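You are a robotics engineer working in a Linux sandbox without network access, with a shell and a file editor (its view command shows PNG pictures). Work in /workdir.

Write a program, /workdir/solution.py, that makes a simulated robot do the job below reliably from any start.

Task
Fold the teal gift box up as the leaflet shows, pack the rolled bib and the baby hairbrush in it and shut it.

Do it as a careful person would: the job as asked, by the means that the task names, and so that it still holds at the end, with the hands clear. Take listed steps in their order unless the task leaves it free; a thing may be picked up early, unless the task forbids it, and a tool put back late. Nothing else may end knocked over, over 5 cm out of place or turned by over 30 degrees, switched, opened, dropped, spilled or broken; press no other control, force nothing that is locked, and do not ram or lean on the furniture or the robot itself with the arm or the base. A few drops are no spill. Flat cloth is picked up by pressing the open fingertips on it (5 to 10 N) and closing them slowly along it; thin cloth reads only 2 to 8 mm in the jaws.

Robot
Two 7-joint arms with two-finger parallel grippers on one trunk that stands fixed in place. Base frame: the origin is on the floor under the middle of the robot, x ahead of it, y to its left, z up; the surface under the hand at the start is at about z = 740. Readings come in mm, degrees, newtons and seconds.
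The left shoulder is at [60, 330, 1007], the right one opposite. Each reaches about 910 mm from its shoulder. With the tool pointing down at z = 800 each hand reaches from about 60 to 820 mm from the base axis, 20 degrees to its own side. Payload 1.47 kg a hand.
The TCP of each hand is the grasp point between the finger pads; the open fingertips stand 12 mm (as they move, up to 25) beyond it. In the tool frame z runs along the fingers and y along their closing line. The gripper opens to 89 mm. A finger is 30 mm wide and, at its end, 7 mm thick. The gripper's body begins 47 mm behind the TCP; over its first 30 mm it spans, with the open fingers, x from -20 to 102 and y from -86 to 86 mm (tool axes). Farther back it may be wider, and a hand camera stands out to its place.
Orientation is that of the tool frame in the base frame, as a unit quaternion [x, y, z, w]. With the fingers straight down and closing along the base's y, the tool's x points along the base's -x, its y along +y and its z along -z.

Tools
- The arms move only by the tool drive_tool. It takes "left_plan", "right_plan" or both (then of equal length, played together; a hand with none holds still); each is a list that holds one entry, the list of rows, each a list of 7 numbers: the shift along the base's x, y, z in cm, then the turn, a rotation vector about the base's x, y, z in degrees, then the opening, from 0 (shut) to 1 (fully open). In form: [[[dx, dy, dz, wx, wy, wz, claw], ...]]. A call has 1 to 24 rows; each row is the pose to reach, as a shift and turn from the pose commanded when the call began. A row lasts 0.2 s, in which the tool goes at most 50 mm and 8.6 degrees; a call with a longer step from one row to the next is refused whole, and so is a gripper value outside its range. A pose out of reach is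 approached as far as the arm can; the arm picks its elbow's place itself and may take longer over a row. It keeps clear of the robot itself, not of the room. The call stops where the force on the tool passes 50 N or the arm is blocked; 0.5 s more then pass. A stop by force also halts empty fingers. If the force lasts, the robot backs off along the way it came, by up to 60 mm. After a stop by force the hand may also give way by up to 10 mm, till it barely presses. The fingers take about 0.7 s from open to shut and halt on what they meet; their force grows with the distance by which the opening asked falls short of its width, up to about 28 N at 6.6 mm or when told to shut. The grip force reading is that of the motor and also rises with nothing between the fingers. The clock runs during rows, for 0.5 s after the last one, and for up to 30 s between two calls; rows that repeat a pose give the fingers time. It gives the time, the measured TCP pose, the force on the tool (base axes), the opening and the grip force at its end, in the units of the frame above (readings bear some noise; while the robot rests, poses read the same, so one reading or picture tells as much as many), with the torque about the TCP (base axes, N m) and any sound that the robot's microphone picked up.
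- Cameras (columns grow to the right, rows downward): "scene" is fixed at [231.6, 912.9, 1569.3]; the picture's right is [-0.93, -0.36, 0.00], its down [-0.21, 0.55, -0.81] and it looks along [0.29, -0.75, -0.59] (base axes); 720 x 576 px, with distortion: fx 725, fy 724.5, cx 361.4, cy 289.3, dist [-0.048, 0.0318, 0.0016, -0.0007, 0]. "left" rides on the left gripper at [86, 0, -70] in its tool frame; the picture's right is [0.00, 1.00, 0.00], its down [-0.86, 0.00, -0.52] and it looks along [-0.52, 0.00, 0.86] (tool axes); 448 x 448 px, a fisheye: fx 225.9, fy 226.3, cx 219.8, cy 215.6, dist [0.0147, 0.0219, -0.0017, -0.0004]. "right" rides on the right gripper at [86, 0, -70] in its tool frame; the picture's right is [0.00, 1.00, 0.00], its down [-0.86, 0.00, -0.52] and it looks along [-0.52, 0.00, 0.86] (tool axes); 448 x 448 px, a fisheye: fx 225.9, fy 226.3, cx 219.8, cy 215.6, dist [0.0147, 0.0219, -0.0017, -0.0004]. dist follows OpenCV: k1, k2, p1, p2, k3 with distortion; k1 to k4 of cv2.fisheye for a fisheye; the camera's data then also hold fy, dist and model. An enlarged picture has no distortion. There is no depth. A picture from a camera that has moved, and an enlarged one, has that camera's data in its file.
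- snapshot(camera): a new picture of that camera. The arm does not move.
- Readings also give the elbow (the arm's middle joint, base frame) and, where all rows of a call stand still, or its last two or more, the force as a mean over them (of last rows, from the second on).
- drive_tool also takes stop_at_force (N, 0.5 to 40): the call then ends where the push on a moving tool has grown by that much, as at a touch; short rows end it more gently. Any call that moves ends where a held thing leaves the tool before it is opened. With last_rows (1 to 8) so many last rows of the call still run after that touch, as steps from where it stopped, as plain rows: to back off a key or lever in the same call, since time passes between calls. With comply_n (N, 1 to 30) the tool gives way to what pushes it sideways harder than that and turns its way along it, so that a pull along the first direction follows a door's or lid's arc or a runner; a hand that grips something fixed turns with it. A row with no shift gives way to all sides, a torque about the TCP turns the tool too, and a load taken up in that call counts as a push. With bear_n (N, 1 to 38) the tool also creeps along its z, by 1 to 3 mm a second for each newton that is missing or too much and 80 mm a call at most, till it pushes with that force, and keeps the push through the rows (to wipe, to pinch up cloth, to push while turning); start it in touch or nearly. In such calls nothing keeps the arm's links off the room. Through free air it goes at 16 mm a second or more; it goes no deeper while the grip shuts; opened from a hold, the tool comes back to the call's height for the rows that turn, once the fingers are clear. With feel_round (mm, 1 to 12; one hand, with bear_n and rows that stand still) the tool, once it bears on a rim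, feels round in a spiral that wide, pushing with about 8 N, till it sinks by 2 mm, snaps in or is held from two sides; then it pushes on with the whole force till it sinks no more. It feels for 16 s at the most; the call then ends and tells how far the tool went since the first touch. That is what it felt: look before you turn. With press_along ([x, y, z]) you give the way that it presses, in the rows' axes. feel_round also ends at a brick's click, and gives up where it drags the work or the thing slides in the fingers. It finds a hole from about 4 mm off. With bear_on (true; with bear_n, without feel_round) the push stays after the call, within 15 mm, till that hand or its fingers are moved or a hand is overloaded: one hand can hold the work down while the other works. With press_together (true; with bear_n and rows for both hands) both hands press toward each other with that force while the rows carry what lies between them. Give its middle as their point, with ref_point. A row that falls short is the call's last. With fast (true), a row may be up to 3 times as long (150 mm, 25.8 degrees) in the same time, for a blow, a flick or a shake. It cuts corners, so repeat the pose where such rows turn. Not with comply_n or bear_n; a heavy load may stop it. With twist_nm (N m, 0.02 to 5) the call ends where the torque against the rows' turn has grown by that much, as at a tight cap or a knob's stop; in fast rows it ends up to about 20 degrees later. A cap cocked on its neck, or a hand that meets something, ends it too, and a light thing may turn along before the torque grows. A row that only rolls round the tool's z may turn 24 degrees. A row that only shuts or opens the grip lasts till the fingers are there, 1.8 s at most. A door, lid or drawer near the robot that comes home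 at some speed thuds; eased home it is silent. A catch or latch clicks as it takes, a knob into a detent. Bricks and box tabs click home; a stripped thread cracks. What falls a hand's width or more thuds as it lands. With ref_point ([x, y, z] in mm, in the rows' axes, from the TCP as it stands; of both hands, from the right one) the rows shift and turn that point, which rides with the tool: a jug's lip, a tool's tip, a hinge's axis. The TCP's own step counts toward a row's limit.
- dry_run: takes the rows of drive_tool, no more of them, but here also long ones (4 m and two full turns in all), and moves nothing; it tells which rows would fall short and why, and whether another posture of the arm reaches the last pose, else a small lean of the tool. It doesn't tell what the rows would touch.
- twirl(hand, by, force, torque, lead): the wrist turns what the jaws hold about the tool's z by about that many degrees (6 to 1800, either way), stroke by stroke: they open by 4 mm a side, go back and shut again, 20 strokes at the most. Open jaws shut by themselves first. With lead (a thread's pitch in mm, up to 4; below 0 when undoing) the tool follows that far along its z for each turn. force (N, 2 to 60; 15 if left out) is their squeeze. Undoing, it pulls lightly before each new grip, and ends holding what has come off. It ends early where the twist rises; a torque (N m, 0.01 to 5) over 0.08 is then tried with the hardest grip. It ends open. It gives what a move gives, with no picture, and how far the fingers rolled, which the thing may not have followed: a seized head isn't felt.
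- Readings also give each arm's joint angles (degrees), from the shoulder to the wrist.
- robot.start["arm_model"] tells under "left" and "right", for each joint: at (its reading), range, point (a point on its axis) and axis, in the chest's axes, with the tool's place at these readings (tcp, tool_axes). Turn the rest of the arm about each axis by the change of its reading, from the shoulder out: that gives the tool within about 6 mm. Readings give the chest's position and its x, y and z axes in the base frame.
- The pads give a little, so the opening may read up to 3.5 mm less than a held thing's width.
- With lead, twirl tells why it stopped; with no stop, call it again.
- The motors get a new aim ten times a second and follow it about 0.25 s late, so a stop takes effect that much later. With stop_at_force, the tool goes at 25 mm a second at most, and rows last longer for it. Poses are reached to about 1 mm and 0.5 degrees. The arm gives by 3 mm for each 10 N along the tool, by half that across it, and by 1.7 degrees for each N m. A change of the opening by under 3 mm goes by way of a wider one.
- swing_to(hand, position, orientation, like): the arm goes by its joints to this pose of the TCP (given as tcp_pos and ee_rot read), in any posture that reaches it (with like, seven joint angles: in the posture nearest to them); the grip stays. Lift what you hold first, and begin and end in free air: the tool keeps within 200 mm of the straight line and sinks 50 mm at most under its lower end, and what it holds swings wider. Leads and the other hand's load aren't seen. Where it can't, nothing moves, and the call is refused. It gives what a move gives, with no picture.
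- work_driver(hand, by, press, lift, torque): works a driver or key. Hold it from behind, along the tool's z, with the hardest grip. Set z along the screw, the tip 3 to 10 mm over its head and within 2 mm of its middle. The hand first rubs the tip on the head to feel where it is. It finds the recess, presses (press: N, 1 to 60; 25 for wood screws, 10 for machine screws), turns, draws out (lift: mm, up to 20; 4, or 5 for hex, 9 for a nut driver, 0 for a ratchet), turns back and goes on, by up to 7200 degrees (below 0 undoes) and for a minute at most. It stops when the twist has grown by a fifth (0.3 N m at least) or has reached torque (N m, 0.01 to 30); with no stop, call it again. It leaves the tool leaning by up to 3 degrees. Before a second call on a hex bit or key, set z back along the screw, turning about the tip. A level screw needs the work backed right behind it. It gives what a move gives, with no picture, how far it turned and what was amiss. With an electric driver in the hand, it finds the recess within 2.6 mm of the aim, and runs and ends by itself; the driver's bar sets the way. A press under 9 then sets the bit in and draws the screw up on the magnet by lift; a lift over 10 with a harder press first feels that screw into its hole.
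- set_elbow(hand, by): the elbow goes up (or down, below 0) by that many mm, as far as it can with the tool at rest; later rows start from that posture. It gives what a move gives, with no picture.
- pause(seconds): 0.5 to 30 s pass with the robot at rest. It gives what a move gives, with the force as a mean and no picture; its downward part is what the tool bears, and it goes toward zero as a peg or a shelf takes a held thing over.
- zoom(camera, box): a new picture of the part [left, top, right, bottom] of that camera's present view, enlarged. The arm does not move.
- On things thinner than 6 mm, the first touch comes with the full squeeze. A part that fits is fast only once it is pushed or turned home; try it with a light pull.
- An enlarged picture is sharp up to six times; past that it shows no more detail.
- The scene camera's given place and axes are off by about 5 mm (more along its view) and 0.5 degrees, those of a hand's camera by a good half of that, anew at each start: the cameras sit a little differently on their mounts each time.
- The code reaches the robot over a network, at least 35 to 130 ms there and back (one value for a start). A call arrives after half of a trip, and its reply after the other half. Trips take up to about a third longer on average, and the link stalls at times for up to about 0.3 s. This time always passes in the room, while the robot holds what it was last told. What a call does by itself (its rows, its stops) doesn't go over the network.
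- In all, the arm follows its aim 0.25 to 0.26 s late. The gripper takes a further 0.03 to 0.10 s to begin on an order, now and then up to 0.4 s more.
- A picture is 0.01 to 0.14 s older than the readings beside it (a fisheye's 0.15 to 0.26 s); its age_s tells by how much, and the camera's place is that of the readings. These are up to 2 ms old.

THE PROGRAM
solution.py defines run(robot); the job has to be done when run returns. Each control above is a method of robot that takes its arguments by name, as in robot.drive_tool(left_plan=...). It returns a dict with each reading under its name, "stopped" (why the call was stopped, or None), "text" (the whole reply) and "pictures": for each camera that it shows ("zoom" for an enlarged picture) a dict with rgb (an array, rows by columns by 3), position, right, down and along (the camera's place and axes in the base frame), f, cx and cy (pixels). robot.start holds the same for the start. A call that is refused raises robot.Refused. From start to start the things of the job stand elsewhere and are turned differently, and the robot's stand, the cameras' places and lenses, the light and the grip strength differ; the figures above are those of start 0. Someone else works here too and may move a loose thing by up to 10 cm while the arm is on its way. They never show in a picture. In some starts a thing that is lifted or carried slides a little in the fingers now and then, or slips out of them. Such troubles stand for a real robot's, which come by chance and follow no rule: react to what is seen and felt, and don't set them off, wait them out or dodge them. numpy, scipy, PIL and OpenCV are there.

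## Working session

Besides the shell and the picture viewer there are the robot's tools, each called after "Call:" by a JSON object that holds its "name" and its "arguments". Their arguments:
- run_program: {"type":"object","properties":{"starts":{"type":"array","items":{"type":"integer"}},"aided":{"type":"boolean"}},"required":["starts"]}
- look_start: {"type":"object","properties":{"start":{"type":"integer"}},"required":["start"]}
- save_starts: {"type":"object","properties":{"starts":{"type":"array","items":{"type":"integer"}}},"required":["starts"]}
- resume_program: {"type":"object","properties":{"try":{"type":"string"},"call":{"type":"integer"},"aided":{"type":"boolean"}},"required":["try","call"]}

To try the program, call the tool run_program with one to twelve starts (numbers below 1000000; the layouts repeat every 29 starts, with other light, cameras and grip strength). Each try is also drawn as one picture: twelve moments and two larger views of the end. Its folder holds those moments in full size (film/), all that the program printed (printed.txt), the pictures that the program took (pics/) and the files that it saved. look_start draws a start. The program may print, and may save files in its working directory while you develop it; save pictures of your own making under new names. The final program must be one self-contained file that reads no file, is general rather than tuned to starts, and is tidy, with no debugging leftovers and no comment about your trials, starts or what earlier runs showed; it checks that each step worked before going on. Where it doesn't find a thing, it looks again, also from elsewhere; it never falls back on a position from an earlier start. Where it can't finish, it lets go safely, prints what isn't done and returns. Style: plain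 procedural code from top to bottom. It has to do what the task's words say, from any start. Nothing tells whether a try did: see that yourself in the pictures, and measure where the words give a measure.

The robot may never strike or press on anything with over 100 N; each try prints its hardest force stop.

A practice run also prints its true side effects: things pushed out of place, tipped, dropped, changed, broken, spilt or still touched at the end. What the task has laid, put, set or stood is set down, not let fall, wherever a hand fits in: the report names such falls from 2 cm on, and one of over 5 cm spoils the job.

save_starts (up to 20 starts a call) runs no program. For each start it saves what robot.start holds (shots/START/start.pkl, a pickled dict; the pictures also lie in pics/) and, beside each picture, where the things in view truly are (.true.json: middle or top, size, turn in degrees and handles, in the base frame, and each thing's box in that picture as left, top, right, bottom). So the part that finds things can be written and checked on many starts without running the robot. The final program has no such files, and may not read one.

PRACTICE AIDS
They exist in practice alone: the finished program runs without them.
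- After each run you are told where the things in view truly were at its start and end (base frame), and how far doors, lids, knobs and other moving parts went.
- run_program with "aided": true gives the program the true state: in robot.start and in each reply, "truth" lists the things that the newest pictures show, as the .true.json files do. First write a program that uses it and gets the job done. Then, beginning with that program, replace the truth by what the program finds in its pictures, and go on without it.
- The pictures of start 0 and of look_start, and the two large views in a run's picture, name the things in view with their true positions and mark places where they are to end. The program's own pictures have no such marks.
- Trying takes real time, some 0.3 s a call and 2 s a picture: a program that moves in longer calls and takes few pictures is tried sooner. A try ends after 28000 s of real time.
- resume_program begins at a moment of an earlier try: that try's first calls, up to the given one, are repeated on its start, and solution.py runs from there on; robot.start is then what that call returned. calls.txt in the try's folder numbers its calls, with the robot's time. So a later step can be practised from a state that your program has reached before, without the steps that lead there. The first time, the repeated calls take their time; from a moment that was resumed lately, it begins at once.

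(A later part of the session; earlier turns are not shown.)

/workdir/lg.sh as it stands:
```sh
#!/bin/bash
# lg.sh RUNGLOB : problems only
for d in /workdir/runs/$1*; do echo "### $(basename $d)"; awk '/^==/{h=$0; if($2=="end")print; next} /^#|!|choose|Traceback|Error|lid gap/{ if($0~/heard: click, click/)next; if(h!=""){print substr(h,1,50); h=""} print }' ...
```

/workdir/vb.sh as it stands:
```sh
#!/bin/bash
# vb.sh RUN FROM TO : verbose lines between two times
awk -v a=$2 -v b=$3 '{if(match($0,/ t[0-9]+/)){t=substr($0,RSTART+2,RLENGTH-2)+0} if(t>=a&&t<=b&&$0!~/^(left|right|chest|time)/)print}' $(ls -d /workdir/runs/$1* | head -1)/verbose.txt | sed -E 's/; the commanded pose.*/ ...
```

Call:
{"name": "run_program", "arguments": {"starts": [2,6,7,11,12,15,16,20], "aided": true}}

```text
start 2: the program ran to its end; ended at 585 s after 306 calls; force stops 0; side effects: none; picture: runs/061_start2/film.png
truly, at the start (base frame, mm): teal gift box middle [585.0, -206.0, 741.0], turned 8.0 degrees; rolled bib middle [553.0, 214.0, 753.0], turned -14.0 degrees; teal gift box inside top [585.0, -205.0, 743.0], turned 8.0 degrees; baby hairbrush middle [472.0, -466.0, 752.0], turned 35.0 degrees; teal gift box left front ear middle [478.0, -326.0, 741.0], turned to -0.0 degrees (shut 90.0, open 0.0); thumb nut middle [475.0, -610.0, 748.0], turned 90.0 degrees; teal gift box left lid wing middle [444.0, -20.0, 741.0], turned to 0.0 degrees (shut 90.0, open 0.0); teal gift box inner wall middle [609.0, -367.0, 741.0], turned to -0.0 degrees (shut 90.0, open 0.0); teal gift box wall top middle [604.0, -338.0, 741.0], turned to -0.0 degrees (shut 90.0, open 0.0); teal gift box lid middle [555.0, -7.0, 741.0], turned to 0.0 degrees (shut 90.0, open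 0.0); teal gift box lid flap middle [541.0, 85.0, 741.0], turned to 0.0 degrees (shut 90.0, open 0.0); teal gift box front wall middle [600.0, -308.0, 741.0], turned to -0.0 degrees (shut 90.0, open 0.0); teal gift box left back ear middle [448.0, -123.0, 741.0], turned to 0.0 degrees (shut 90.0, open 0.0); thumb nut middle [475.0, -672.0, 748.0], turned 90.0 degrees; teal gift box back wall middle [570.0, -104.0, 741.0], turned to -0.0 degrees (shut 90.0, open 0.0); teal gift box left side middle [463.0, -224.0, 741.0], turned to 0.0 degrees (shut 90.0, open 0.0)
truly, at the end (base frame, mm): teal gift box wall top middle [569.0, -257.0, 795.0], turned to 88.1 degrees (shut 90.0, open 0.0); teal gift box lid middle [566.0, -176.0, 795.0], turned to 91.9 degrees (shut 90.0, open 0.0); teal gift box lid flap middle [568.0, -249.0, 773.0], turned to 86.8 degrees (shut 90.0, open 0.0); teal gift box inner wall middle [569.0, -253.0, 769.0], turned to 92.2 degrees (shut 90.0, open 0.0); teal gift box front wall middle [569.0, -260.0, 768.0], turned to 89.5 degrees (shut 90.0, open 0.0); teal gift box left lid wing middle [474.0, -183.0, 774.0], turned to 90.7 degrees (shut 90.0, open 0.0); teal gift box left side middle [469.0, -187.0, 768.0], turned to 89.3 degrees (shut 90.0, open 0.0); teal gift box back wall middle [563.0, -106.0, 768.0], turned to 87.9 degrees (shut 90.0, open 0.0); teal gift box right side middle [663.0, -179.0, 768.0], turned to 89.3 degrees (shut 90.0, open 0.0); leaflet middle [895.0, -204.0, 873.0], turned -105.0 degrees
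truly, parts that move: teal gift box left front ear turns from 90 (shut) to 0 (open) degrees: -0 at the start, -16.3 to 140.5 on the way, 89.6 at the end; teal gift box left lid wing turns from 90 (shut) to 0 (open) degrees: 0 at the start, 0 to 159.4 on the way, 90.7 at the end; teal gift box inner wall turns from 90 (shut) to 0 (open) degrees: -0 at the start, -0 to 108 on the way, 92.2 at the end; teal gift box wall top turns from 90 (shut) to 0 (open) degrees: -0 at the start, -0.1 to 150.3 on the way, 88.1 at the end; teal gift box lid turns from 90 (shut) to 0 (open) degrees: 0 at the start, -2.1 to 91.9 on the way, 91.9 at the end; teal gift box lid flap turns from 90 (shut) to 0 (open) degrees: 0 at the start, -0.1 to 110.6 on the way, 86.8 at the end; teal gift box front wall turns from 90 (shut) to 0 (open) degrees: -0 at the start, -0 to 90.5 on the way, 89.5 at the end; teal gift box left back ear turns from 90 (shut) to 0 (open) degrees: 0 at the start, -16.3 to 164.4 on the way, 92.3 at the end

start 6: the program ran to its end; ended at 726 s after 417 calls; force stops 0; side effects: none; picture: runs/061_start6/film.png
truly, at the start (base frame, mm): teal gift box middle [615.0, -50.0, 741.0], turned 25.0 degrees; rolled bib middle [620.0, 327.0, 753.0], turned -6.0 degrees; teal gift box inside top [614.0, -49.0, 743.0], turned 25.0 degrees; baby hairbrush middle [542.0, -436.0, 752.0], turned 175.0 degrees; teal gift box lid middle [528.0, 132.0, 741.0], turned to 0.0 degrees (shut 90.0, open 0.0); teal gift box left lid wing middle [426.0, 87.0, 741.0], turned to 0.0 degrees (shut 90.0, open 0.0); teal gift box lid flap middle [488.0, 216.0, 741.0], turned to 0.0 degrees (shut 90.0, open 0.0); teal gift box back wall middle [570.0, 43.0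, 741.0], turned to -0.0 degrees (shut 90.0, open 0.0); teal gift box left back ear middle [460.0, -10.0, 741.0], turned to 0.0 degrees (shut 90.0, open 0.0); teal gift box right lid wing middle [628.0, 183.0, 741.0], turned to 0.0 degrees (shut 90.0, open 0.0); teal gift box left front ear middle [548.0, -195.0, 741.0], turned to -0.0 degrees (shut 90.0, open 0.0); teal gift box left side middle [503.0, -103.0, 741.0], turned to 0.0 degrees (shut 90.0, open 0.0); teal gift box right back ear middle [682.0, 95.0, 741.0], turned to 0.0 degrees (shut 90.0, open 0.0); teal gift box right side middle [726.0, 3.0, 741.0], turned to 0.0 degrees (shut 90.0, open 0.0); teal gift box front wall middle [659.0, -143.0, 741.0], turned to -0.0 degrees (shut 90.0, open 0.0); teal gift box wall top middle [672.0, -170.0, 741.0], turned to -0.0 degrees (shut 90.0, open 0.0)
truly, at the end (base frame, mm): teal gift box middle [575.0, -58.0, 741.0], turned 1.0 degrees; rolled bib middle [622.0, 114.0, 753.0], turned 9.0 degrees; teal gift box inside top [575.0, -57.0, 743.0], turned 1.0 degrees; baby hairbrush middle [542.0, -436.0, 752.0], turned 175.0 degrees; teal gift box lid flap middle [571.0, 177.0, 876.0], turned to 58.9 degrees (shut 90.0, open 0.0); thumb nut middle [475.0, -560.0, 748.0], turned 90.0 degrees; thumb nut middle [475.0, -622.0, 748.0], turned 90.0 degrees; plain roller middle [630.0, -568.0, 760.0], turned -90.0 degrees; teal gift box left lid wing middle [481.0, 110.0, 832.0], turned to 91.0 degrees (shut 90.0, open 0.0); plain roller middle [630.0, -628.0, 760.0], turned -90.0 degrees; teal gift box lid middle [572.0, 120.0, 813.0], turned to -0.2 degrees (shut 90.0, open 0.0); thumb nut middle [475.0, -684.0, 748.0], turned 90.0 degrees; teal gift box wall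 top middle [577.0, -132.0, 795.0], turned to 85.5 degrees (shut 90.0, open 0.0); teal gift box left front ear middle [509.0, -133.0, 768.0], turned to 89.6 degrees (shut 90.0, open 0.0); teal gift box front wall middle [577.0, -135.0, 768.0], turned to 89.5 degrees (shut 90.0, open 0.0); teal gift box inner wall middle [577.0, -128.0, 769.0], turned to 93.7 degrees (shut 90.0, open 0.0)
truly, parts that move: teal gift box lid turns from 90 (shut) to 0 (open) degrees: 0 at the start, -5.9 to 8.4 on the way, -0.2 at the end; teal gift box left lid wing turns from 90 (shut) to 0 (open) degrees: 0 at the start, 0 to 160.4 on the way, 91 at the end; teal gift box lid flap turns from 90 (shut) to 0 (open) degrees: 0 at the start, -0.1 to 106 on the way, 58.9 at the end; teal gift box back wall turns from 90 (shut) to 0 (open) degrees: -0 at the start, -0.3 to 83.7 on the way, 35.2 at the end; teal gift box left back ear turns from 90 (shut) to 0 (open) degrees: 0 at the start, -17.5 to 165.1 on the way, 95.4 at the end; teal gift box right lid wing turns from 90 (shut) to 0 (open) degrees: 0 at the start, 0 to 163.4 on the way, 93.8 at the end; teal gift box left front ear turns from 90 (shut) to 0 (open) degrees: -0 at the start, -17.6 to 143.5 on the way, 89.6 at the end; teal gift box left side turns from 90 (shut) to 0 (open) degrees: 0 at the start, 0 to 142.5 on the way, 89 at the end

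start 7: the program ran to its end; ended at 600 s after 332 calls; force stops 2, the hardest at 50 N; side effects: none; picture: runs/061_start7/film.png
truly, at the start (base frame, mm): teal gift box middle [470.0, -46.0, 741.0], turned -22.0 degrees; rolled bib middle [552.0, 326.0, 753.0], turned 173.0 degrees; teal gift box inside top [470.0, -44.0, 743.0], turned -22.0 degrees; baby hairbrush middle [686.0, -206.0, 752.0], turned -120.0 degrees; teal gift box left lid wing middle [442.0, 186.0, 741.0], turned to 0.0 degrees (shut 90.0, open 0.0); teal gift box lid flap middle [580.0, 227.0, 741.0], turned to 0.0 degrees (shut 90.0, open 0.0); teal gift box lid middle [545.0, 141.0, 741.0], turned to 0.0 degrees (shut 90.0, open 0.0); teal gift box inner wall middle [409.0, -196.0, 741.0], turned to -0.0 degrees (shut 90.0, open 0.0); teal gift box wall top middle [420.0, -169.0, 741.0], turned to -0.0 degrees (shut 90.0, open 0.0); teal gift box left back ear middle [394.0, 95.0, 741.0], turned to 0.0 degrees (shut 90.0, open 0.0); teal gift box front wall middle [431.0, -142.0, 741.0], turned to -0.0 degrees (shut 90.0, open 0.0); teal gift box back wall middle [508.0, 50.0, 741.0], turned to -0.0 degrees (shut 90.0, open 0.0); teal gift box right front ear middle [545.0, -187.0, 741.0], turned to -0.0 degrees (shut 90.0, open 0.0); teal gift box left front ear middle [317.0, -95.0, 741.0], turned to -0.0 degrees (shut 90.0, open 0.0); teal gift box right lid wing middle [650.0, 102.0, 741.0], turned to 0.0 degrees (shut 90.0, open 0.0); teal gift box right side middle [584.0, -92.0, 741.0], turned to 0.0 degrees (shut 90.0, open 0.0)
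truly, at the end (base frame, mm): teal gift box wall top middle [493.0, -132.0, 795.0], turned to 88.0 degrees (shut 90.0, open 0.0); teal gift box lid middle [497.0, -51.0, 795.0], turned to 91.8 degrees (shut 90.0, open 0.0); teal gift box lid flap middle [493.0, -124.0, 773.0], turned to 87.0 degrees (shut 90.0, open 0.0); teal gift box inner wall middle [493.0, -128.0, 769.0], turned to 92.2 degrees (shut 90.0, open 0.0); teal gift box front wall middle [492.0, -135.0, 768.0], turned to 89.5 degrees (shut 90.0, open 0.0); teal gift box right side middle [593.0, -64.0, 768.0], turned to 89.3 degrees (shut 90.0, open 0.0); teal gift box back wall middle [501.0, 19.0, 768.0], turned to 88.0 degrees (shut 90.0, open 0.0); teal gift box left side middle [400.0, -53.0, 768.0], turned to 89.3 degrees (shut 90.0, open 0.0); leaflet middle [860.0, 33.0, 873.0], turned -89.0 degrees; thumb nut middle [425.0, -460.0, 748.0], turned 90.0 degrees; plain roller middle [580.0, -468.0, 760.0], turned -90.0 degrees
truly, parts that move: teal gift box left lid wing turns from 90 (shut) to 0 (open) degrees: 0 at the start, 0 to 158.8 on the way, 91.1 at the end; teal gift box lid flap turns from 90 (shut) to 0 (open) degrees: 0 at the start, -0.1 to 108.4 on the way, 87 at the end; teal gift box lid turns from 90 (shut) to 0 (open) degrees: 0 at the start, -2.1 to 91.8 on the way, 91.8 at the end; teal gift box inner wall turns from 90 (shut) to 0 (open) degrees: -0 at the start, -0 to 107.9 on the way, 92.2 at the end; teal gift box wall top turns from 90 (shut) to 0 (open) degrees: -0 at the start, -0 to 155.7 on the way, 88 at the end; teal gift box left back ear turns from 90 (shut) to 0 (open) degrees: 0 at the start, -17.2 to 162.7 on the way, 93 at the end; teal gift box front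 wall turns from 90 (shut) to 0 (open) degrees: -0 at the start, -0 to 90.5 on the way, 89.5 at the end; teal gift box back wall turns from 90 (shut) to 0 (open) degrees: -0 at the start, -0.1 to 90.6 on the way, 88 at the end

start 11: the program ran to its end; ended at 646 s after 337 calls; force stops 0; side effects: none; picture: runs/061_start11/film.png
truly, at the start (base frame, mm): teal gift box middle [617.0, -91.0, 741.0], turned 18.0 degrees; rolled bib middle [868.0, 241.0, 753.0], turned -46.0 degrees; teal gift box inside top [616.0, -89.0, 743.0], turned 18.0 degrees; baby hairbrush middle [692.0, -413.0, 752.0], turned -55.0 degrees; teal gift box left front ear middle [532.0, -226.0, 741.0], turned to -0.0 degrees (shut 90.0, open 0.0); teal gift box inner wall middle [667.0, -245.0, 741.0], turned to -0.0 degrees (shut 90.0, open 0.0); teal gift box wall top middle [658.0, -217.0, 741.0], turned to -0.0 degrees (shut 90.0, open 0.0); teal gift box front wall middle [649.0, -189.0, 741.0], turned to -0.0 degrees (shut 90.0, open 0.0); thumb nut middle [575.0, -560.0, 748.0], turned 90.0 degrees; teal gift box left side middle [500.0, -129.0, 741.0], turned to 0.0 degrees (shut 90.0, open 0.0); thumb nut middle [575.0, -622.0, 748.0], turned 90.0 degrees; plain roller middle [730.0, -569.0, 760.0], turned -90.0 degrees; teal gift box right front ear middle [766.0, -150.0, 741.0], turned to -0.0 degrees (shut 90.0, open 0.0); plain roller middle [730.0, -629.0, 760.0], turned -90.0 degrees; thumb nut middle [575.0, -684.0, 748.0], turned 90.0 degrees
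truly, at the end (base frame, mm): teal gift box middle [586.0, -109.0, 741.0], turned 1.0 degrees; teal gift box wall top middle [588.0, -182.0, 795.0], turned to 87.2 degrees (shut 90.0, open 0.0); teal gift box lid middle [586.0, -102.0, 796.0], turned to 91.3 degrees (shut 90.0, open 0.0); teal gift box lid flap middle [587.0, -174.0, 775.0], turned to 87.7 degrees (shut 90.0, open 0.0); teal gift box inner wall middle [587.0, -179.0, 769.0], turned to 92.8 degrees (shut 90.0, open 0.0); teal gift box front wall middle [588.0, -186.0, 768.0], turned to 89.5 degrees (shut 90.0, open 0.0); teal gift box left side middle [489.0, -111.0, 768.0], turned to 89.2 degrees (shut 90.0, open 0.0); teal gift box back wall middle [584.0, -31.0, 768.0], turned to 87.8 degrees (shut 90.0, open 0.0); teal gift box right side middle [683.0, -107.0, 768.0], turned to 89.2 degrees (shut 90.0, open 0.0)
truly, parts that move: teal gift box left front ear turns from 90 (shut) to 0 (open) degrees: -0 at the start, -23 to 139.6 on the way, 89.6 at the end; teal gift box inner wall turns from 90 (shut) to 0 (open) degrees: -0 at the start, -0 to 108.3 on the way, 92.8 at the end; teal gift box wall top turns from 90 (shut) to 0 (open) degrees: -0 at the start, -0.1 to 155.6 on the way, 87.2 at the end; teal gift box front wall turns from 90 (shut) to 0 (open) degrees: -0 at the start, -0 to 90.5 on the way, 89.5 at the end; teal gift box left side turns from 90 (shut) to 0 (open) degrees: 0 at the start, -0.2 to 144.5 on the way, 89.2 at the end; teal gift box right front ear turns from 90 (shut) to 0 (open) degrees: -0 at the start, -8.5 to 141.9 on the way, 89.6 at the end; teal gift box lid flap turns from 90 (shut) to 0 (open) degrees: 0 at the start, -0.1 to 113 on the way, 87.7 at the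 end; teal gift box lid turns from 90 (shut) to 0 (open) degrees: -0 at the start, -8.9 to 91.3 on the way, 91.3 at the end

start 12: the program ran to its end; ended at 591 s after 309 calls; force stops 1, the hardest at 50 N; side effects: none; picture: runs/061_start12/film.png
truly, at the start (base frame, mm): teal gift box middle [503.0, -10.0, 741.0], turned 37.0 degrees; rolled bib middle [467.0, 364.0, 753.0], turned 4.0 degrees; teal gift box inside top [502.0, -9.0, 743.0], turned 37.0 degrees; baby hairbrush middle [622.0, -309.0, 752.0], turned -151.0 degrees; teal gift box left front ear middle [467.0, -166.0, 741.0], turned to -0.0 degrees (shut 90.0, open 0.0); teal gift box left side middle [405.0, -85.0, 741.0], turned to 0.0 degrees (shut 90.0, open 0.0); teal gift box right lid wing middle [469.0, 221.0, 741.0], turned to 0.0 degrees (shut 90.0, open 0.0); teal gift box lid middle [381.0, 150.0, 741.0], turned to -0.0 degrees (shut 90.0, open 0.0); teal gift box lid flap middle [325.0, 225.0, 741.0], turned to 0.0 degrees (shut 90.0, open 0.0); thumb nut middle [425.0, -410.0, 748.0], turned 90.0 degrees; teal gift box back wall middle [440.0, 72.0, 741.0], turned to -0.0 degrees (shut 90.0, open 0.0); teal gift box right back ear middle [539.0, 146.0, 741.0], turned to 0.0 degrees (shut 90.0, open 0.0); teal gift box front wall middle [565.0, -93.0, 741.0], turned to -0.0 degrees (shut 90.0, open 0.0); teal gift box wall top middle [583.0, -116.0, 741.0], turned to -0.0 degrees (shut 90.0, open 0.0); teal gift box inner wall middle [601.0, -140.0, 741.0], turned to -0.0 degrees (shut 90.0, open 0.0); teal gift box left lid wing middle [290.0, 85.0, 741.0], turned to 0.0 degrees (shut 90.0, open 0.0)
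truly, at the end (base frame, mm): teal gift box wall top middle [521.0, -91.0, 795.0], turned to 88.4 degrees (shut 90.0, open 0.0); teal gift box lid middle [512.0, -11.0, 796.0], turned to 91.0 degrees (shut 90.0, open 0.0); teal gift box lid flap middle [521.0, -83.0, 775.0], turned to 88.2 degrees (shut 90.0, open 0.0); teal gift box inner wall middle [521.0, -87.0, 769.0], turned to 91.3 degrees (shut 90.0, open 0.0); teal gift box front wall middle [522.0, -94.0, 768.0], turned to 89.5 degrees (shut 90.0, open 0.0); teal gift box left lid wing middle [421.0, -25.0, 776.0], turned to 90.2 degrees (shut 90.0, open 0.0); teal gift box left side middle [417.0, -28.0, 768.0], turned to 89.3 degrees (shut 90.0, open 0.0); teal gift box back wall middle [505.0, 60.0, 768.0], turned to 87.9 degrees (shut 90.0, open 0.0); teal gift box right side middle [609.0, -7.0, 768.0], turned to 89.3 degrees (shut 90.0, open 0.0); leaflet middle [808.0, 99.0, 873.0], turned -84.0 degrees; plain roller middle [580.0, -418.0, 760.0], turned -90.0 degrees; thumb nut middle [425.0, -410.0, 748.0], turned 90.0 degrees
truly, parts that move: teal gift box left front ear turns from 90 (shut) to 0 (open) degrees: -0 at the start, -16.6 to 142.4 on the way, 89.6 at the end; teal gift box left side turns from 90 (shut) to 0 (open) degrees: 0 at the start, 0 to 142.2 on the way, 89.3 at the end; teal gift box right lid wing turns from 90 (shut) to 0 (open) degrees: 0 at the start, 0 to 160.8 on the way, 92.4 at the end; teal gift box lid turns from 90 (shut) to 0 (open) degrees: -0 at the start, -4.2 to 91 on the way, 91 at the end; teal gift box lid flap turns from 90 (shut) to 0 (open) degrees: 0 at the start, -0.1 to 117.9 on the way, 88.2 at the end; teal gift box back wall turns from 90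 (shut) to 0 (open) degrees: -0 at the start, -0.1 to 90.6 on the way, 87.9 at the end; teal gift box right back ear turns from 90 (shut) to 0 (open) degrees: 0 at the start, -13.1 to 162.9 on the way, 92.3 at the end; teal gift box front wall turns from 90 (shut) to 0 (open) degrees: -0 at the start, -0 to 90.5 on the way, 89.5 at the end

start 15: the program ran to its end; ended at 588 s after 313 calls; force stops 0; side effects: none; picture: runs/061_start15/film.png
truly, at the start (base frame, mm): teal gift box middle [554.0, -5.0, 741.0], turned 172.0 degrees; rolled bib middle [500.0, 287.0, 753.0], turned 72.0 degrees; teal gift box inside top [554.0, -6.0, 743.0], turned 172.0 degrees; baby hairbrush middle [588.0, -407.0, 752.0], turned 108.0 degrees; teal gift box inner wall middle [577.0, 156.0, 741.0], turned to -0.0 degrees (shut 90.0, open 0.0); teal gift box wall top middle [573.0, 127.0, 741.0], turned to -0.0 degrees (shut 90.0, open 0.0); teal gift box front wall middle [569.0, 98.0, 741.0], turned to -0.0 degrees (shut 90.0, open 0.0); teal gift box left front ear middle [690.0, 80.0, 741.0], turned to -0.0 degrees (shut 90.0, open 0.0); teal gift box right front ear middle [447.0, 114.0, 741.0], turned to -0.0 degrees (shut 90.0, open 0.0); thumb nut middle [475.0, -634.0, 748.0], turned 90.0 degrees; thumb nut middle [475.0, -572.0, 748.0], turned 90.0 degrees; thumb nut middle [475.0, -696.0, 748.0], turned 90.0 degrees; thumb nut middle [475.0, -510.0, 748.0], turned 90.0 degrees; teal gift box left side middle [676.0, -22.0, 741.0], turned to 0.0 degrees (shut 90.0, open 0.0); teal gift box right side middle [432.0, 12.0, 741.0], turned to 0.0 degrees (shut 90.0, open 0.0); plain roller middle [630.0, -638.0, 760.0], turned -90.0 degrees
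truly, at the end (base frame, mm): teal gift box wall top middle [560.0, 98.0, 795.0], turned to 87.2 degrees (shut 90.0, open 0.0); teal gift box lid middle [558.0, 17.0, 795.0], turned to 92.0 degrees (shut 90.0, open 0.0); teal gift box lid flap middle [559.0, 90.0, 773.0], turned to 87.0 degrees (shut 90.0, open 0.0); teal gift box inner wall middle [559.0, 94.0, 769.0], turned to 92.8 degrees (shut 90.0, open 0.0); teal gift box front wall middle [560.0, 101.0, 768.0], turned to 89.5 degrees (shut 90.0, open 0.0); teal gift box right lid wing middle [466.0, 22.0, 775.0], turned to 90.3 degrees (shut 90.0, open 0.0); teal gift box right side middle [461.0, 26.0, 768.0], turned to 89.4 degrees (shut 90.0, open 0.0); teal gift box left side middle [655.0, 22.0, 768.0], turned to 89.3 degrees (shut 90.0, open 0.0); teal gift box back wall middle [557.0, -54.0, 768.0], turned to 87.8 degrees (shut 90.0, open 0.0); leaflet middle [903.0, -29.0, 873.0], turned -94.0 degrees; plain roller middle [630.0, -518.0, 760.0], turned -90.0 degrees; thumb nut middle [475.0, -510.0, 748.0], turned 90.0 degrees
truly, parts that move: teal gift box inner wall turns from 90 (shut) to 0 (open) degrees: -0 at the start, -0 to 108.1 on the way, 92.8 at the end; teal gift box wall top turns from 90 (shut) to 0 (open) degrees: -0 at the start, -0.1 to 153.8 on the way, 87.2 at the end; teal gift box front wall turns from 90 (shut) to 0 (open) degrees: -0 at the start, -0 to 90.5 on the way, 89.5 at the end; teal gift box left front ear turns from 90 (shut) to 0 (open) degrees: -0 at the start, -12.5 to 141.5 on the way, 89.6 at the end; teal gift box right front ear turns from 90 (shut) to 0 (open) degrees: -0 at the start, -16.1 to 142.1 on the way, 89.6 at the end; teal gift box left side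 turns from 90 (shut) to 0 (open) degrees: 0 at the start, 0 to 140.7 on the way, 89.3 at the end; teal gift box right side turns from 90 (shut) to 0 (open) degrees: 0 at the start, 0 to 142 on the way, 89.4 at the end; teal gift box lid flap turns from 90 (shut) to 0 (open) degrees: 0 at the start, 0 to 111.2 on the way, 87 at the end

start 16: the program ran to its end; ended at 580 s after 298 calls; force stops 0; side effects: none; picture: runs/061_start16/film.png
truly, at the start (base frame, mm): teal gift box middle [584.0, -109.0, 741.0], turned 17.0 degrees; rolled bib middle [791.0, 212.0, 753.0], turned 178.0 degrees; teal gift box inside top [583.0, -107.0, 743.0], turned 17.0 degrees; baby hairbrush middle [691.0, -426.0, 752.0], turned -1.0 degrees; teal gift box left front ear middle [495.0, -242.0, 741.0], turned to -0.0 degrees (shut 90.0, open 0.0); teal gift box inner wall middle [631.0, -264.0, 741.0], turned to -0.0 degrees (shut 90.0, open 0.0); teal gift box wall top middle [622.0, -236.0, 741.0], turned to -0.0 degrees (shut 90.0, open 0.0); teal gift box left side middle [466.0, -144.0, 741.0], turned to 0.0 degrees (shut 90.0, open 0.0); teal gift box front wall middle [613.0, -208.0, 741.0], turned to -0.0 degrees (shut 90.0, open 0.0); thumb nut middle [525.0, -610.0, 748.0], turned 90.0 degrees; teal gift box left back ear middle [436.0, -46.0, 741.0], turned to 0.0 degrees (shut 90.0, open 0.0); thumb nut middle [525.0, -672.0, 748.0], turned 90.0 degrees; plain roller middle [680.0, -619.0, 760.0], turned -90.0 degrees; teal gift box right front ear middle [731.0, -171.0, 741.0], turned to -0.0 degrees (shut 90.0, open 0.0)
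truly, at the end (base frame, mm): teal gift box wall top middle [582.0, -183.0, 795.0], turned to 89.1 degrees (shut 90.0, open 0.0); teal gift box lid middle [573.0, -104.0, 794.0], turned to 92.1 degrees (shut 90.0, open 0.0); teal gift box lid flap middle [581.0, -176.0, 772.0], turned to 86.7 degrees (shut 90.0, open 0.0); teal gift box inner wall middle [582.0, -180.0, 769.0], turned to 91.2 degrees (shut 90.0, open 0.0); teal gift box front wall middle [583.0, -187.0, 768.0], turned to 89.5 degrees (shut 90.0, open 0.0); teal gift box left lid wing middle [483.0, -117.0, 774.0], turned to 90.7 degrees (shut 90.0, open 0.0); teal gift box left side middle [478.0, -121.0, 768.0], turned to 89.6 degrees (shut 90.0, open 0.0); teal gift box back wall middle [566.0, -33.0, 768.0], turned to 88.0 degrees (shut 90.0, open 0.0); teal gift box right side middle [670.0, -100.0, 768.0], turned to 89.5 degrees (shut 90.0, open 0.0)
truly, parts that move: teal gift box left front ear turns from 90 (shut) to 0 (open) degrees: -0 at the start, -21.2 to 141.6 on the way, 89.6 at the end; teal gift box inner wall turns from 90 (shut) to 0 (open) degrees: -0 at the start, -0 to 108.2 on the way, 91.2 at the end; teal gift box wall top turns from 90 (shut) to 0 (open) degrees: -0 at the start, -0.1 to 155.7 on the way, 89.1 at the end; teal gift box left side turns from 90 (shut) to 0 (open) degrees: 0 at the start, 0 to 143.9 on the way, 89.6 at the end; teal gift box front wall turns from 90 (shut) to 0 (open) degrees: -0 at the start, -0 to 90.5 on the way, 89.5 at the end; teal gift box left back ear turns from 90 (shut) to 0 (open) degrees: 0 at the start, -21.2 to 166.9 on the way, 93.3 at the end; teal gift box right front ear turns from 90 (shut) to 0 (open) degrees: -0 at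 the start, -10.4 to 142.1 on the way, 89.6 at the end; teal gift box lid flap turns from 90 (shut) to 0 (open) degrees: 0 at the start, -0.1 to 112.7 on the way, 86.7 at the end

start 20: the program ran to its end; ended at 581 s after 310 calls; force stops 0; side effects: none; picture: runs/061_start20/film.png
truly, at the start (base frame, mm): teal gift box middle [616.0, 114.0, 741.0], turned 166.0 degrees; rolled bib middle [632.0, 421.0, 753.0], turned 106.0 degrees; teal gift box inside top [616.0, 113.0, 743.0], turned 166.0 degrees; baby hairbrush middle [633.0, -307.0, 752.0], turned -141.0 degrees; teal gift box right front ear middle [521.0, 243.0, 741.0], turned to -0.0 degrees (shut 90.0, open 0.0); teal gift box right side middle [497.0, 143.0, 741.0], turned to 0.0 degrees (shut 90.0, open 0.0); teal gift box right lid wing middle [459.0, -58.0, 741.0], turned to 0.0 degrees (shut 90.0, open 0.0); teal gift box right back ear middle [473.0, 44.0, 741.0], turned to 0.0 degrees (shut 90.0, open 0.0); teal gift box front wall middle [641.0, 215.0, 741.0], turned to -0.0 degrees (shut 90.0, open 0.0); teal gift box wall top middle [648.0, 244.0, 741.0], turned to -0.0 degrees (shut 90.0, open 0.0); teal gift box inner wall middle [655.0, 272.0, 741.0], turned to -0.0 degrees (shut 90.0, open 0.0); teal gift box lid flap middle [547.0, -172.0, 741.0], turned to 0.0 degrees (shut 90.0, open 0.0); teal gift box lid middle [569.0, -81.0, 741.0], turned to 0.0 degrees (shut 90.0, open 0.0); teal gift box back wall middle [592.0, 14.0, 741.0], turned to -0.0 degrees (shut 90.0, open 0.0); teal gift box left front ear middle [760.0, 185.0, 741.0], turned to -0.0 degrees (shut 90.0, open 0.0); teal gift box left lid wing middle [677.0, -111.0, 741.0], turned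 to 0.0 degrees (shut 90.0, open 0.0)
truly, at the end (base frame, mm): teal gift box middle [566.0, 108.0, 741.0], turned 177.0 degrees; teal gift box wall top middle [570.0, 181.0, 795.0], turned to 86.7 degrees (shut 90.0, open 0.0); teal gift box lid middle [565.0, 101.0, 795.0], turned to 91.4 degrees (shut 90.0, open 0.0); teal gift box lid flap middle [569.0, 173.0, 774.0], turned to 87.9 degrees (shut 90.0, open 0.0); teal gift box front wall middle [570.0, 185.0, 768.0], turned to 89.5 degrees (shut 90.0, open 0.0); teal gift box right lid wing middle [474.0, 109.0, 775.0], turned to 90.7 degrees (shut 90.0, open 0.0); teal gift box right side middle [469.0, 113.0, 768.0], turned to 89.2 degrees (shut 90.0, open 0.0); teal gift box back wall middle [561.0, 30.0, 768.0], turned to 87.8 degrees (shut 90.0, open 0.0); teal gift box left side middle [662.0, 102.0, 768.0], turned to 89.2 degrees (shut 90.0, open 0.0); thumb nut middle [525.0, -410.0, 748.0], turned 90.0 degrees; plain roller middle [680.0, -419.0, 760.0], turned -90.0 degrees
truly, parts that move: teal gift box right front ear turns from 90 (shut) to 0 (open) degrees: -0 at the start, -19.9 to 142.5 on the way, 89.6 at the end; teal gift box right side turns from 90 (shut) to 0 (open) degrees: 0 at the start, 0 to 143.4 on the way, 89.2 at the end; teal gift box right lid wing turns from 90 (shut) to 0 (open) degrees: 0 at the start, 0 to 160 on the way, 90.7 at the end; teal gift box right back ear turns from 90 (shut) to 0 (open) degrees: 0 at the start, -19.9 to 163.6 on the way, 91.8 at the end; teal gift box front wall turns from 90 (shut) to 0 (open) degrees: -0 at the start, -0 to 90.5 on the way, 89.5 at the end; teal gift box wall top turns from 90 (shut) to 0 (open) degrees: -0 at the start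, -0.1 to 152.4 on the way, 86.7 at the end; teal gift box inner wall turns from 90 (shut) to 0 (open) degrees: -0 at the start, -0 to 108.3 on the way, 92.9 at the end; teal gift box lid flap turns from 90 (shut) to 0 (open) degrees: 0 at the start, -0.1 to 112.9 on the way, 87.9 at the end
```

```bash
cd /workdir; ./lg.sh 061 | grep -v choose | cut -c1-150; sed -n '/== 14/,$p' runs/061_start6/log.txt | cut -c1-130
```

```text
### 061_start11
== 1 bring the blank and the things within reach t
== 16 shut the lid t582.9 |box -2 1 1 y-0.2 t0 fw=
  lid gap 140 30 10 |box -2 1 1 y-0.2 t0 fw=90 wt=85 iw=94 bw=37 f=58 ns=89 nfe=90 nbe=95 nw=90 fs=89 ffe=90 fbe=95 fw=93
  lid gap 0 89 91 |box 0 -0 1 y-0.3 t0 fw=90 wt=87 iw=93 bw=88 lid=91 f=88 ns=89 nfe=90 nbe=92 nw=90 fs=89 ffe=90 fbe=92 fw=93
# The box is folded, packed and shut.
== end t646 |box 0 -0 1 y-0.3 t0 fw=90 wt=87 iw=93 bw=88 lid=91 f=88 ns=89 nfe=90 nbe=92 nw=90 fs=89 ffe=90 fbe=92 fw=93
### 061_start12
== 1 bring the blank and the things within reach t
   ! stopped in row 8 (left hand): the force on the tool passed its limit at 50 N (the readings are from after the stop); the commanded
# Could not bring the blank and the things within reach: a hand was stopped in row 8 (left hand): the force on the tool passed its limit at 50 N (the 
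== 16 shut the lid t528.1 |box 0 -0 1 y0.4 t0 fw=9
  lid gap 140 30 10 |box 0 -0 1 y0.4 t0 fw=90 wt=86 iw=94 bw=36 f=58 ns=89 nfe=90 nbe=94 nw=90 fs=89 ffe=90 fbe=94 fw=92
  lid gap 0 89 91 |box 2 1 1 y0.4 t0 fw=90 wt=88 iw=91 bw=88 lid=91 f=88 ns=89 nfe=90 nbe=92 nw=90 fs=89 ffe=90 fbe=92 fw=92
# The box is folded, packed and shut.
== end t590 |box 2 1 1 y0.4 t0 fw=90 wt=88 iw=91 bw=88 lid=91 f=88 ns=89 nfe=90 nbe=92 nw=90 fs=89 ffe=90 fbe=92 fw=92
### 061_start15
== 1 bring the blank and the things within reach t
== 16 shut the lid t526.9 |box -1 -0 1 y0.4 t0 fw=
  lid gap 140 30 10 |box -1 -0 1 y0.4 t0 fw=90 wt=84 iw=95 bw=36 f=58 ns=89 nfe=90 nbe=95 nw=90 fs=89 ffe=90 fbe=93 fw=94
  lid gap 0 89 91 |box 1 1 1 y0.5 t0 fw=90 wt=87 iw=93 bw=88 lid=92 f=87 ns=89 nfe=90 nbe=91 nw=90 fs=89 ffe=90 fbe=91 fw=94
# The box is folded, packed and shut.
== end t588 |box 1 1 1 y0.5 t0 fw=90 wt=87 iw=93 bw=88 lid=92 f=87 ns=89 nfe=90 nbe=91 nw=90 fs=89 ffe=90 fbe=91 fw=94
### 061_start16
== 1 bring the blank and the things within reach t
== 16 shut the lid t518.3 |box -1 1 1 y-0.5 t0 fw=
  lid gap 140 30 10 |box -1 1 1 y-0.5 t0 fw=90 wt=85 iw=94 bw=37 f=60 ns=89 nfe=90 nbe=96 nw=91 fs=89 ffe=90 fbe=95 fw=96
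  lid gap 0 89 91 |box 1 0 1 y-0.5 t0 fw=90 wt=89 iw=91 bw=88 lid=92 f=87 ns=90 nfe=90 nbe=93 nw=91 fs=90 ffe=90 fbe=93 fw=96
# The box is folded, packed and shut.
== end t579 |box 1 0 1 y-0.5 t0 fw=90 wt=89 iw=91 bw=88 lid=92 f=87 ns=90 nfe=90 nbe=93 nw=91 fs=90 ffe=90 fbe=93 fw=96
### 061_start2
== 1 bring the blank and the things within reach t
== 16 shut the lid t523.1 |box -0 -0 1 y0.3 t0 fw=
  lid gap 140 30 10 |box -0 -0 1 y0.3 t0 fw=90 wt=85 iw=94 bw=36 f=59 ns=89 nfe=90 nbe=95 nw=91 fs=89 ffe=90 fbe=95 fw=94
  lid gap 0 89 91 |box 1 1 1 y-0.8 t0 fw=90 wt=88 iw=92 bw=88 lid=92 f=87 ns=89 nfe=90 nbe=92 nw=91 fs=89 ffe=90 fbe=92 fw=94
# The box is folded, packed and shut.
== end t584 |box 1 1 1 y-0.8 t0 fw=90 wt=88 iw=92 bw=88 lid=92 f=87 ns=89 nfe=90 nbe=92 nw=91 fs=89 ffe=90 fbe=92 fw=94
### 061_start20
== 1 bring the blank and the things within reach t
== 16 shut the lid t519.7 |box -1 -1 1 y-0.0 t0 fw
  lid gap 140 30 10 |box -1 -1 1 y-0.0 t0 fw=90 wt=84 iw=95 bw=36 f=59 ns=89 nfe=90 nbe=94 nw=91 fs=89 ffe=90 fbe=95 fw=93
  lid gap 0 89 91 |box 0 0 1 y-0.2 t0 fw=90 wt=87 iw=93 bw=88 lid=91 f=88 ns=89 nfe=90 nbe=92 nw=91 fs=89 ffe=90 fbe=92 fw=93
# The box is folded, packed and shut.
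== end t580 |box 0 0 1 y-0.2 t0 fw=90 wt=87 iw=93 bw=88 lid=91 f=88 ns=89 nfe=90 nbe=92 nw=91 fs=89 ffe=90 fbe=92 fw=93
### 061_start6
== 1 bring the blank and the things within reach t
== 14 pack the bib t474.5 |box -1 -0 1 y-0.5 t0 fw
# Could not pack the bib: a hand was stopped in row 14 (left hand): the held thing left the tool
# Could not pack the bib: the bib could not be made out
# Could not pack the bib: the bib could not be made out
# Could not pack the bib: the bib could not be made out
# Not done: pack the bib; pack the hairbrush; shut the lid
== end t726 |box -1 -1 1 y-0.2 t0 fw=90 wt=86 iw=94 bw=35 f=59 ns=89 nfe=90 nbe=95 nw=91 fs=89 ffe=90 fbe=94 fw=94
### 061_start7
== 1 bring the blank and the things within reach t
   ! stopped in row 3 (right hand): the force on the tool passed its limit at 50 N (the readings are from after the stop); the commande
# Could not bring the blank and the things within reach: a hand was stopped in row 3 (right hand): the force on the tool passed its limit at 50 N (the
   ! stopped in row 2 (right hand): the force on the tool passed its limit at 50 N (the readings are from after the stop); the commande
# Could not bring the blank and the things within reach: a hand was stopped in row 2 (right hand): the force on the tool passed its limit at 50 N (the
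== 16 shut the lid t539.8 |box 1 -2 1 y0.4 t0 fw=9
  lid gap 140 30 10 |box 1 -2 1 y0.4 t0 fw=90 wt=86 iw=93 bw=36 f=59 ns=89 nfe=90 nbe=94 nw=91 fs=89 ffe=90 fbe=95 fw=94
  lid gap 0 89 91 |box -1 1 1 y0.4 t0 fw=90 wt=88 iw=92 bw=88 lid=92 f=87 ns=89 nfe=90 nbe=93 nw=91 fs=89 ffe=90 fbe=93 fw=94
# The box is folded, packed and shut.
== end t600 |box -1 1 1 y0.4 t0 fw=90 wt=88 iw=92 bw=88 lid=92 f=87 ns=89 nfe=90 nbe=93 nw=91 fs=89 ffe=90 fbe=93 fw=94
== 14 pack the bib t474.5 |box -1 -0 1 y-0.5 t0 fw=90 wt=85 iw=94 bw=37 f=59 ns=89 nfe=90 nbe=96 nw=91 fs=89 ffe=90 fbe=95 fw=94
  see(pack) t481 [576.4 -57.4   1.4] n644 mis 0/2088 0/2252 err 0.4 0.6 y0.4 bw=34/36 fw=93/94 f=57/59 lid=4/0 nw=91/91
  find bib [616.3 328.2 172.9] 1.00 err [-3.7  1.2] -1
  find bib [616.  325.8 356.4] 1.00 err [-4.  -1.2] 2
  find bib [615.7 329.3 354.2] 1.00 err [-4.3  2.3] 0
# Could not pack the bib: a hand was stopped in row 14 (left hand): the held thing left the tool; the commanded pose is now the me
  find bib [670.1  83.7 271. ] 0.26 err [ 48.1 -30.3] 82
  find brush [664.   99.7 284.9] 0.22 err [122.  535.7] -70
  see(pack) t510 [576.2 -58.2   1.3] n668 mis 0/2097 0/2269 err 1.2 -0.3 y0.3 bw=35/36 fw=93/94 f=58/59 lid=2/0 nw=92/91
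  find bib [665.  157.6 277.5] 0.29 err [43.  43.6] 89
  find bib [ 628.4 -553.9  176.5] 0.12 err [   6.4 -667.9] -13
  find bib [620.5 119.4  15.6] 0.79 err [-1.5  5.4] 7
  find bib [642.2  90.2 230.3] 0.34 err [ 20.2 -23.8] 41
  find bib [ 627.2 -557.2  194.2] 0.16 err [   5.2 -671.2] 5
  find bib [620.7 117.7  19.2] 0.80 err [-1.3  3.7] 10
  find bib [646.5  85.5 239.8] 0.33 err [ 24.5 -28.5] 51
  find bib [ 627.2 -558.3  192.5] 0.15 err [   5.2 -672.3] 3
  find bib [620.3 119.  198.6] 0.80 err [-1.7  5. ] 10
  find bib [641.7  90.   50.1] 0.34 err [ 19.7 -24. ] 41
  find bib [ 627.8 -553.2  176.8] 0.13 err [   5.8 -667.2] -12
  find bib [620.  119.4  17.2] 0.82 err [-2.   5.4] 8
  find bib [644.8  87.6 235.2] 0.34 err [ 22.8 -26.4] 46
  find bib [ 627.9 -557.    13.4] 0.16 err [   5.9 -671. ] 4
  find bib [621.  116.4 197.1] 0.79 err [-1.   2.4] 8
# Could not pack the bib: the bib could not be made out
  see(pack) t584 [576.6 -58.1   1.2] n658 mis 0/2150 0/2257 err 1.6 -0.1 y0.2 bw=34/35 fw=94/94 f=59/59 lid=2/-0 nw=91/91
  find bib [645.7  84.4  55.4] 0.35 err [ 23.7 -29.6] 46
  find bib [ 627.3 -557.   193.9] 0.17 err [   5.3 -671. ] 5
  find bib [620.2 118.4 197.7] 0.80 err [-1.8  4.4] 9
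  find bib [641.   86.7 231. ] 0.34 err [ 19.  -27.3] 42
  find bib [ 627.1 -557.5   13.5] 0.16 err [   5.1 -671.5] 4
  find bib [620.2 118.5  18.2] 0.81 err [-1.8  4.5] 9
  find bib [641.7  90.3 230.4] 0.34 err [ 19.7 -23.7] 41
  find bib [ 627.8 -554.5  176.4] 0.12 err [   5.8 -668.5] -13
  find bib [619.9 118.8  17.6] 0.81 err [-2.1  4.8] 9
  find bib [639.8  87.5  50.2] 0.33 err [ 17.8 -26.5] 41
  find bib [ 627.3 -557.   193. ] 0.17 err [   5.3 -671. ] 4
  find bib [621.  116.4 199.2] 0.79 err [-1.   2.4] 10
  find bib [645.3  84.8 235.7] 0.35 err [ 23.3 -29.2] 47
  find bib [ 627.5 -557.4  193.4] 0.17 err [   5.5 -671.4] 4
  find bib [621.  116.7  19.1] 0.79 err [-1.   2.7] 10
# Could not pack the bib: the bib could not be made out
  see(pack) t657 [576.3 -57.5   1.2] n658 mis 0/2165 0/2253 err 1.3 0.5 y0.2 bw=34/35 fw=94/94 f=60/59 lid=3/-0 nw=91/91
  find bib [639.8  88.4 230.3] 0.34 err [ 17.8 -25.6] 41
  find bib [ 625.6 -556.4   14.2] 0.17 err [   3.6 -670.4] 5
  find bib [621.7 114.8 198.1] 0.79 err [-0.3  0.8] 9
  find bib [643.   85.9  52.1] 0.33 err [ 21.  -28.1] 43
  find bib [ 626.9 -559.9  189.8] 0.14 err [   4.9 -673.9] 1
  find bib [620.  118.3 199. ] 0.80 err [-2.   4.3] 10
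  find bib [645.8  88.1  53.7] 0.33 err [ 23.8 -25.9] 45
  find bib [ 627.5 -557.8   12.6] 0.14 err [   5.5 -671.8] 4
  find bib [620.7 118.   18.9] 0.82 err [-1.3  4. ] 10
  find bib [642.7  88.9 231.2] 0.34 err [ 20.7 -25.1] 42
  find bib [ 620.5 -557.8   14.3] 0.16 err [  -1.5 -671.8] 5
  find bib [621.5 115.7 198.9] 0.79 err [-0.5  1.7] 10
  find bib [647.2  85.  235.9] 0.34 err [ 25.2 -29. ] 47
  find bib [ 622.5 -557.7  194.6] 0.17 err [   0.5 -671.7] 6
  find bib [620.2 118.3  18.9] 0.80 err [-1.8  4.3] 10
# Could not pack the bib: the bib could not be made out
# Not done: pack the bib; pack the hairbrush; shut the lid
== end t726 |box -1 -1 1 y-0.2 t0 fw=90 wt=86 iw=94 bw=35 f=59 ns=89 nfe=90 nbe=95 nw=91 fs=89 ffe=90 fbe=94 fw=94
```

```bash
cd /workdir; ls pics | head; ls tmp/*.png | head -30; ./vb.sh 061_start6 488 504 170 | tail -12
```

```text
tmp/a.png
tmp/m0.png
tmp/m12.png
tmp/m24.png
  find bib [615.7 329.3 354.2] 1.00 err [-4.3  2.3] 0
pick:803 t494|F -81.8 -240.8 239.5 F 1 -0 0|L 49.4 385.7 8.9 F 0 0 -0 w71.3 |box -0 -1 1 y-0.4 t0 fw=90 wt=86 iw=94 bw=36 f=59 ns=89 nbe=95 nw=91 fs=89 fbe=94 fw=94
pick:806 t496|F -81.7 -240.7 239.5 F -1 -0 1|L 49.3 385.6 3.8 F 0 -0 1 w47.1 |box -0 -1 1 y-0.4 t0 fw=90 wt=86 iw=94 bw=36 f=59 ns=89 nbe=95 nw=91 fs=89 fbe=94 fw=94
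carry:837 t497|F -81.7 -240.7 239.4 F 2 0 0|L 48.1 385.9 16.0 F 1 1 -0 w47.1|held 52 385 25 t1 g28 |box -0 -1 1 y-0.4 t0 fw=90 wt=86 iw=94 bw=36 f=59 ns=89 nbe=95 nw=91 f
carry:838 t498|F -81.7 -240.7 239.4 F -0 1 0|L 48.2 386.4 70.5 F -0 0 -1 w47.1|held 52 386 79 t1 g28 |box -0 -1 1 y-0.4 t0 fw=90 wt=86 iw=94 bw=36 f=59 ns=89 nbe=95 nw=91
   ! stopped in row 14 (left hand): the held thing left the tool
set_down:817 t501|F -81.8 -241.7 239.2 F -1 -0 0|L 10.9 127.9 176.5 F -2 -2 0|held 50 171 13 t179 g22 |box -1 -1 1 y-0.4 t0 fw=90 wt=86 iw=94 bw=36 f=59 ns=89 nbe=95 nw=9
# Could not pack the bib: a hand was stopped in row 14 (left hand): the held thing left the tool
back_off:1408 t502|F -81.5 -241.0 239.1 F 0 -0 -0|L 13.3 132.9 176.9 F 0 0 1 |box -1 -1 1 y-0.4 t0 fw=90 wt=86 iw=94 bw=36 f=59 ns=89 nbe=95 nw=91 fs=89 fbe=94 fw=94
back_off:1408 t504|F -81.5 -241.1 239.1 F 0 0 -0|L 16.5 229.6 226.1 F 0 1 0 |box -1 -1 1 y-0.4 t0 fw=90 wt=86 iw=94 bw=36 f=59 ns=89 nbe=95 nw=91 fs=89 fbe=94 fw=94
  find bib [670.1  83.7 271. ] 0.26 err [ 48.1 -30.3] 82
  find brush [664.   99.7 284.9] 0.22 err [122.  535.7] -70
```

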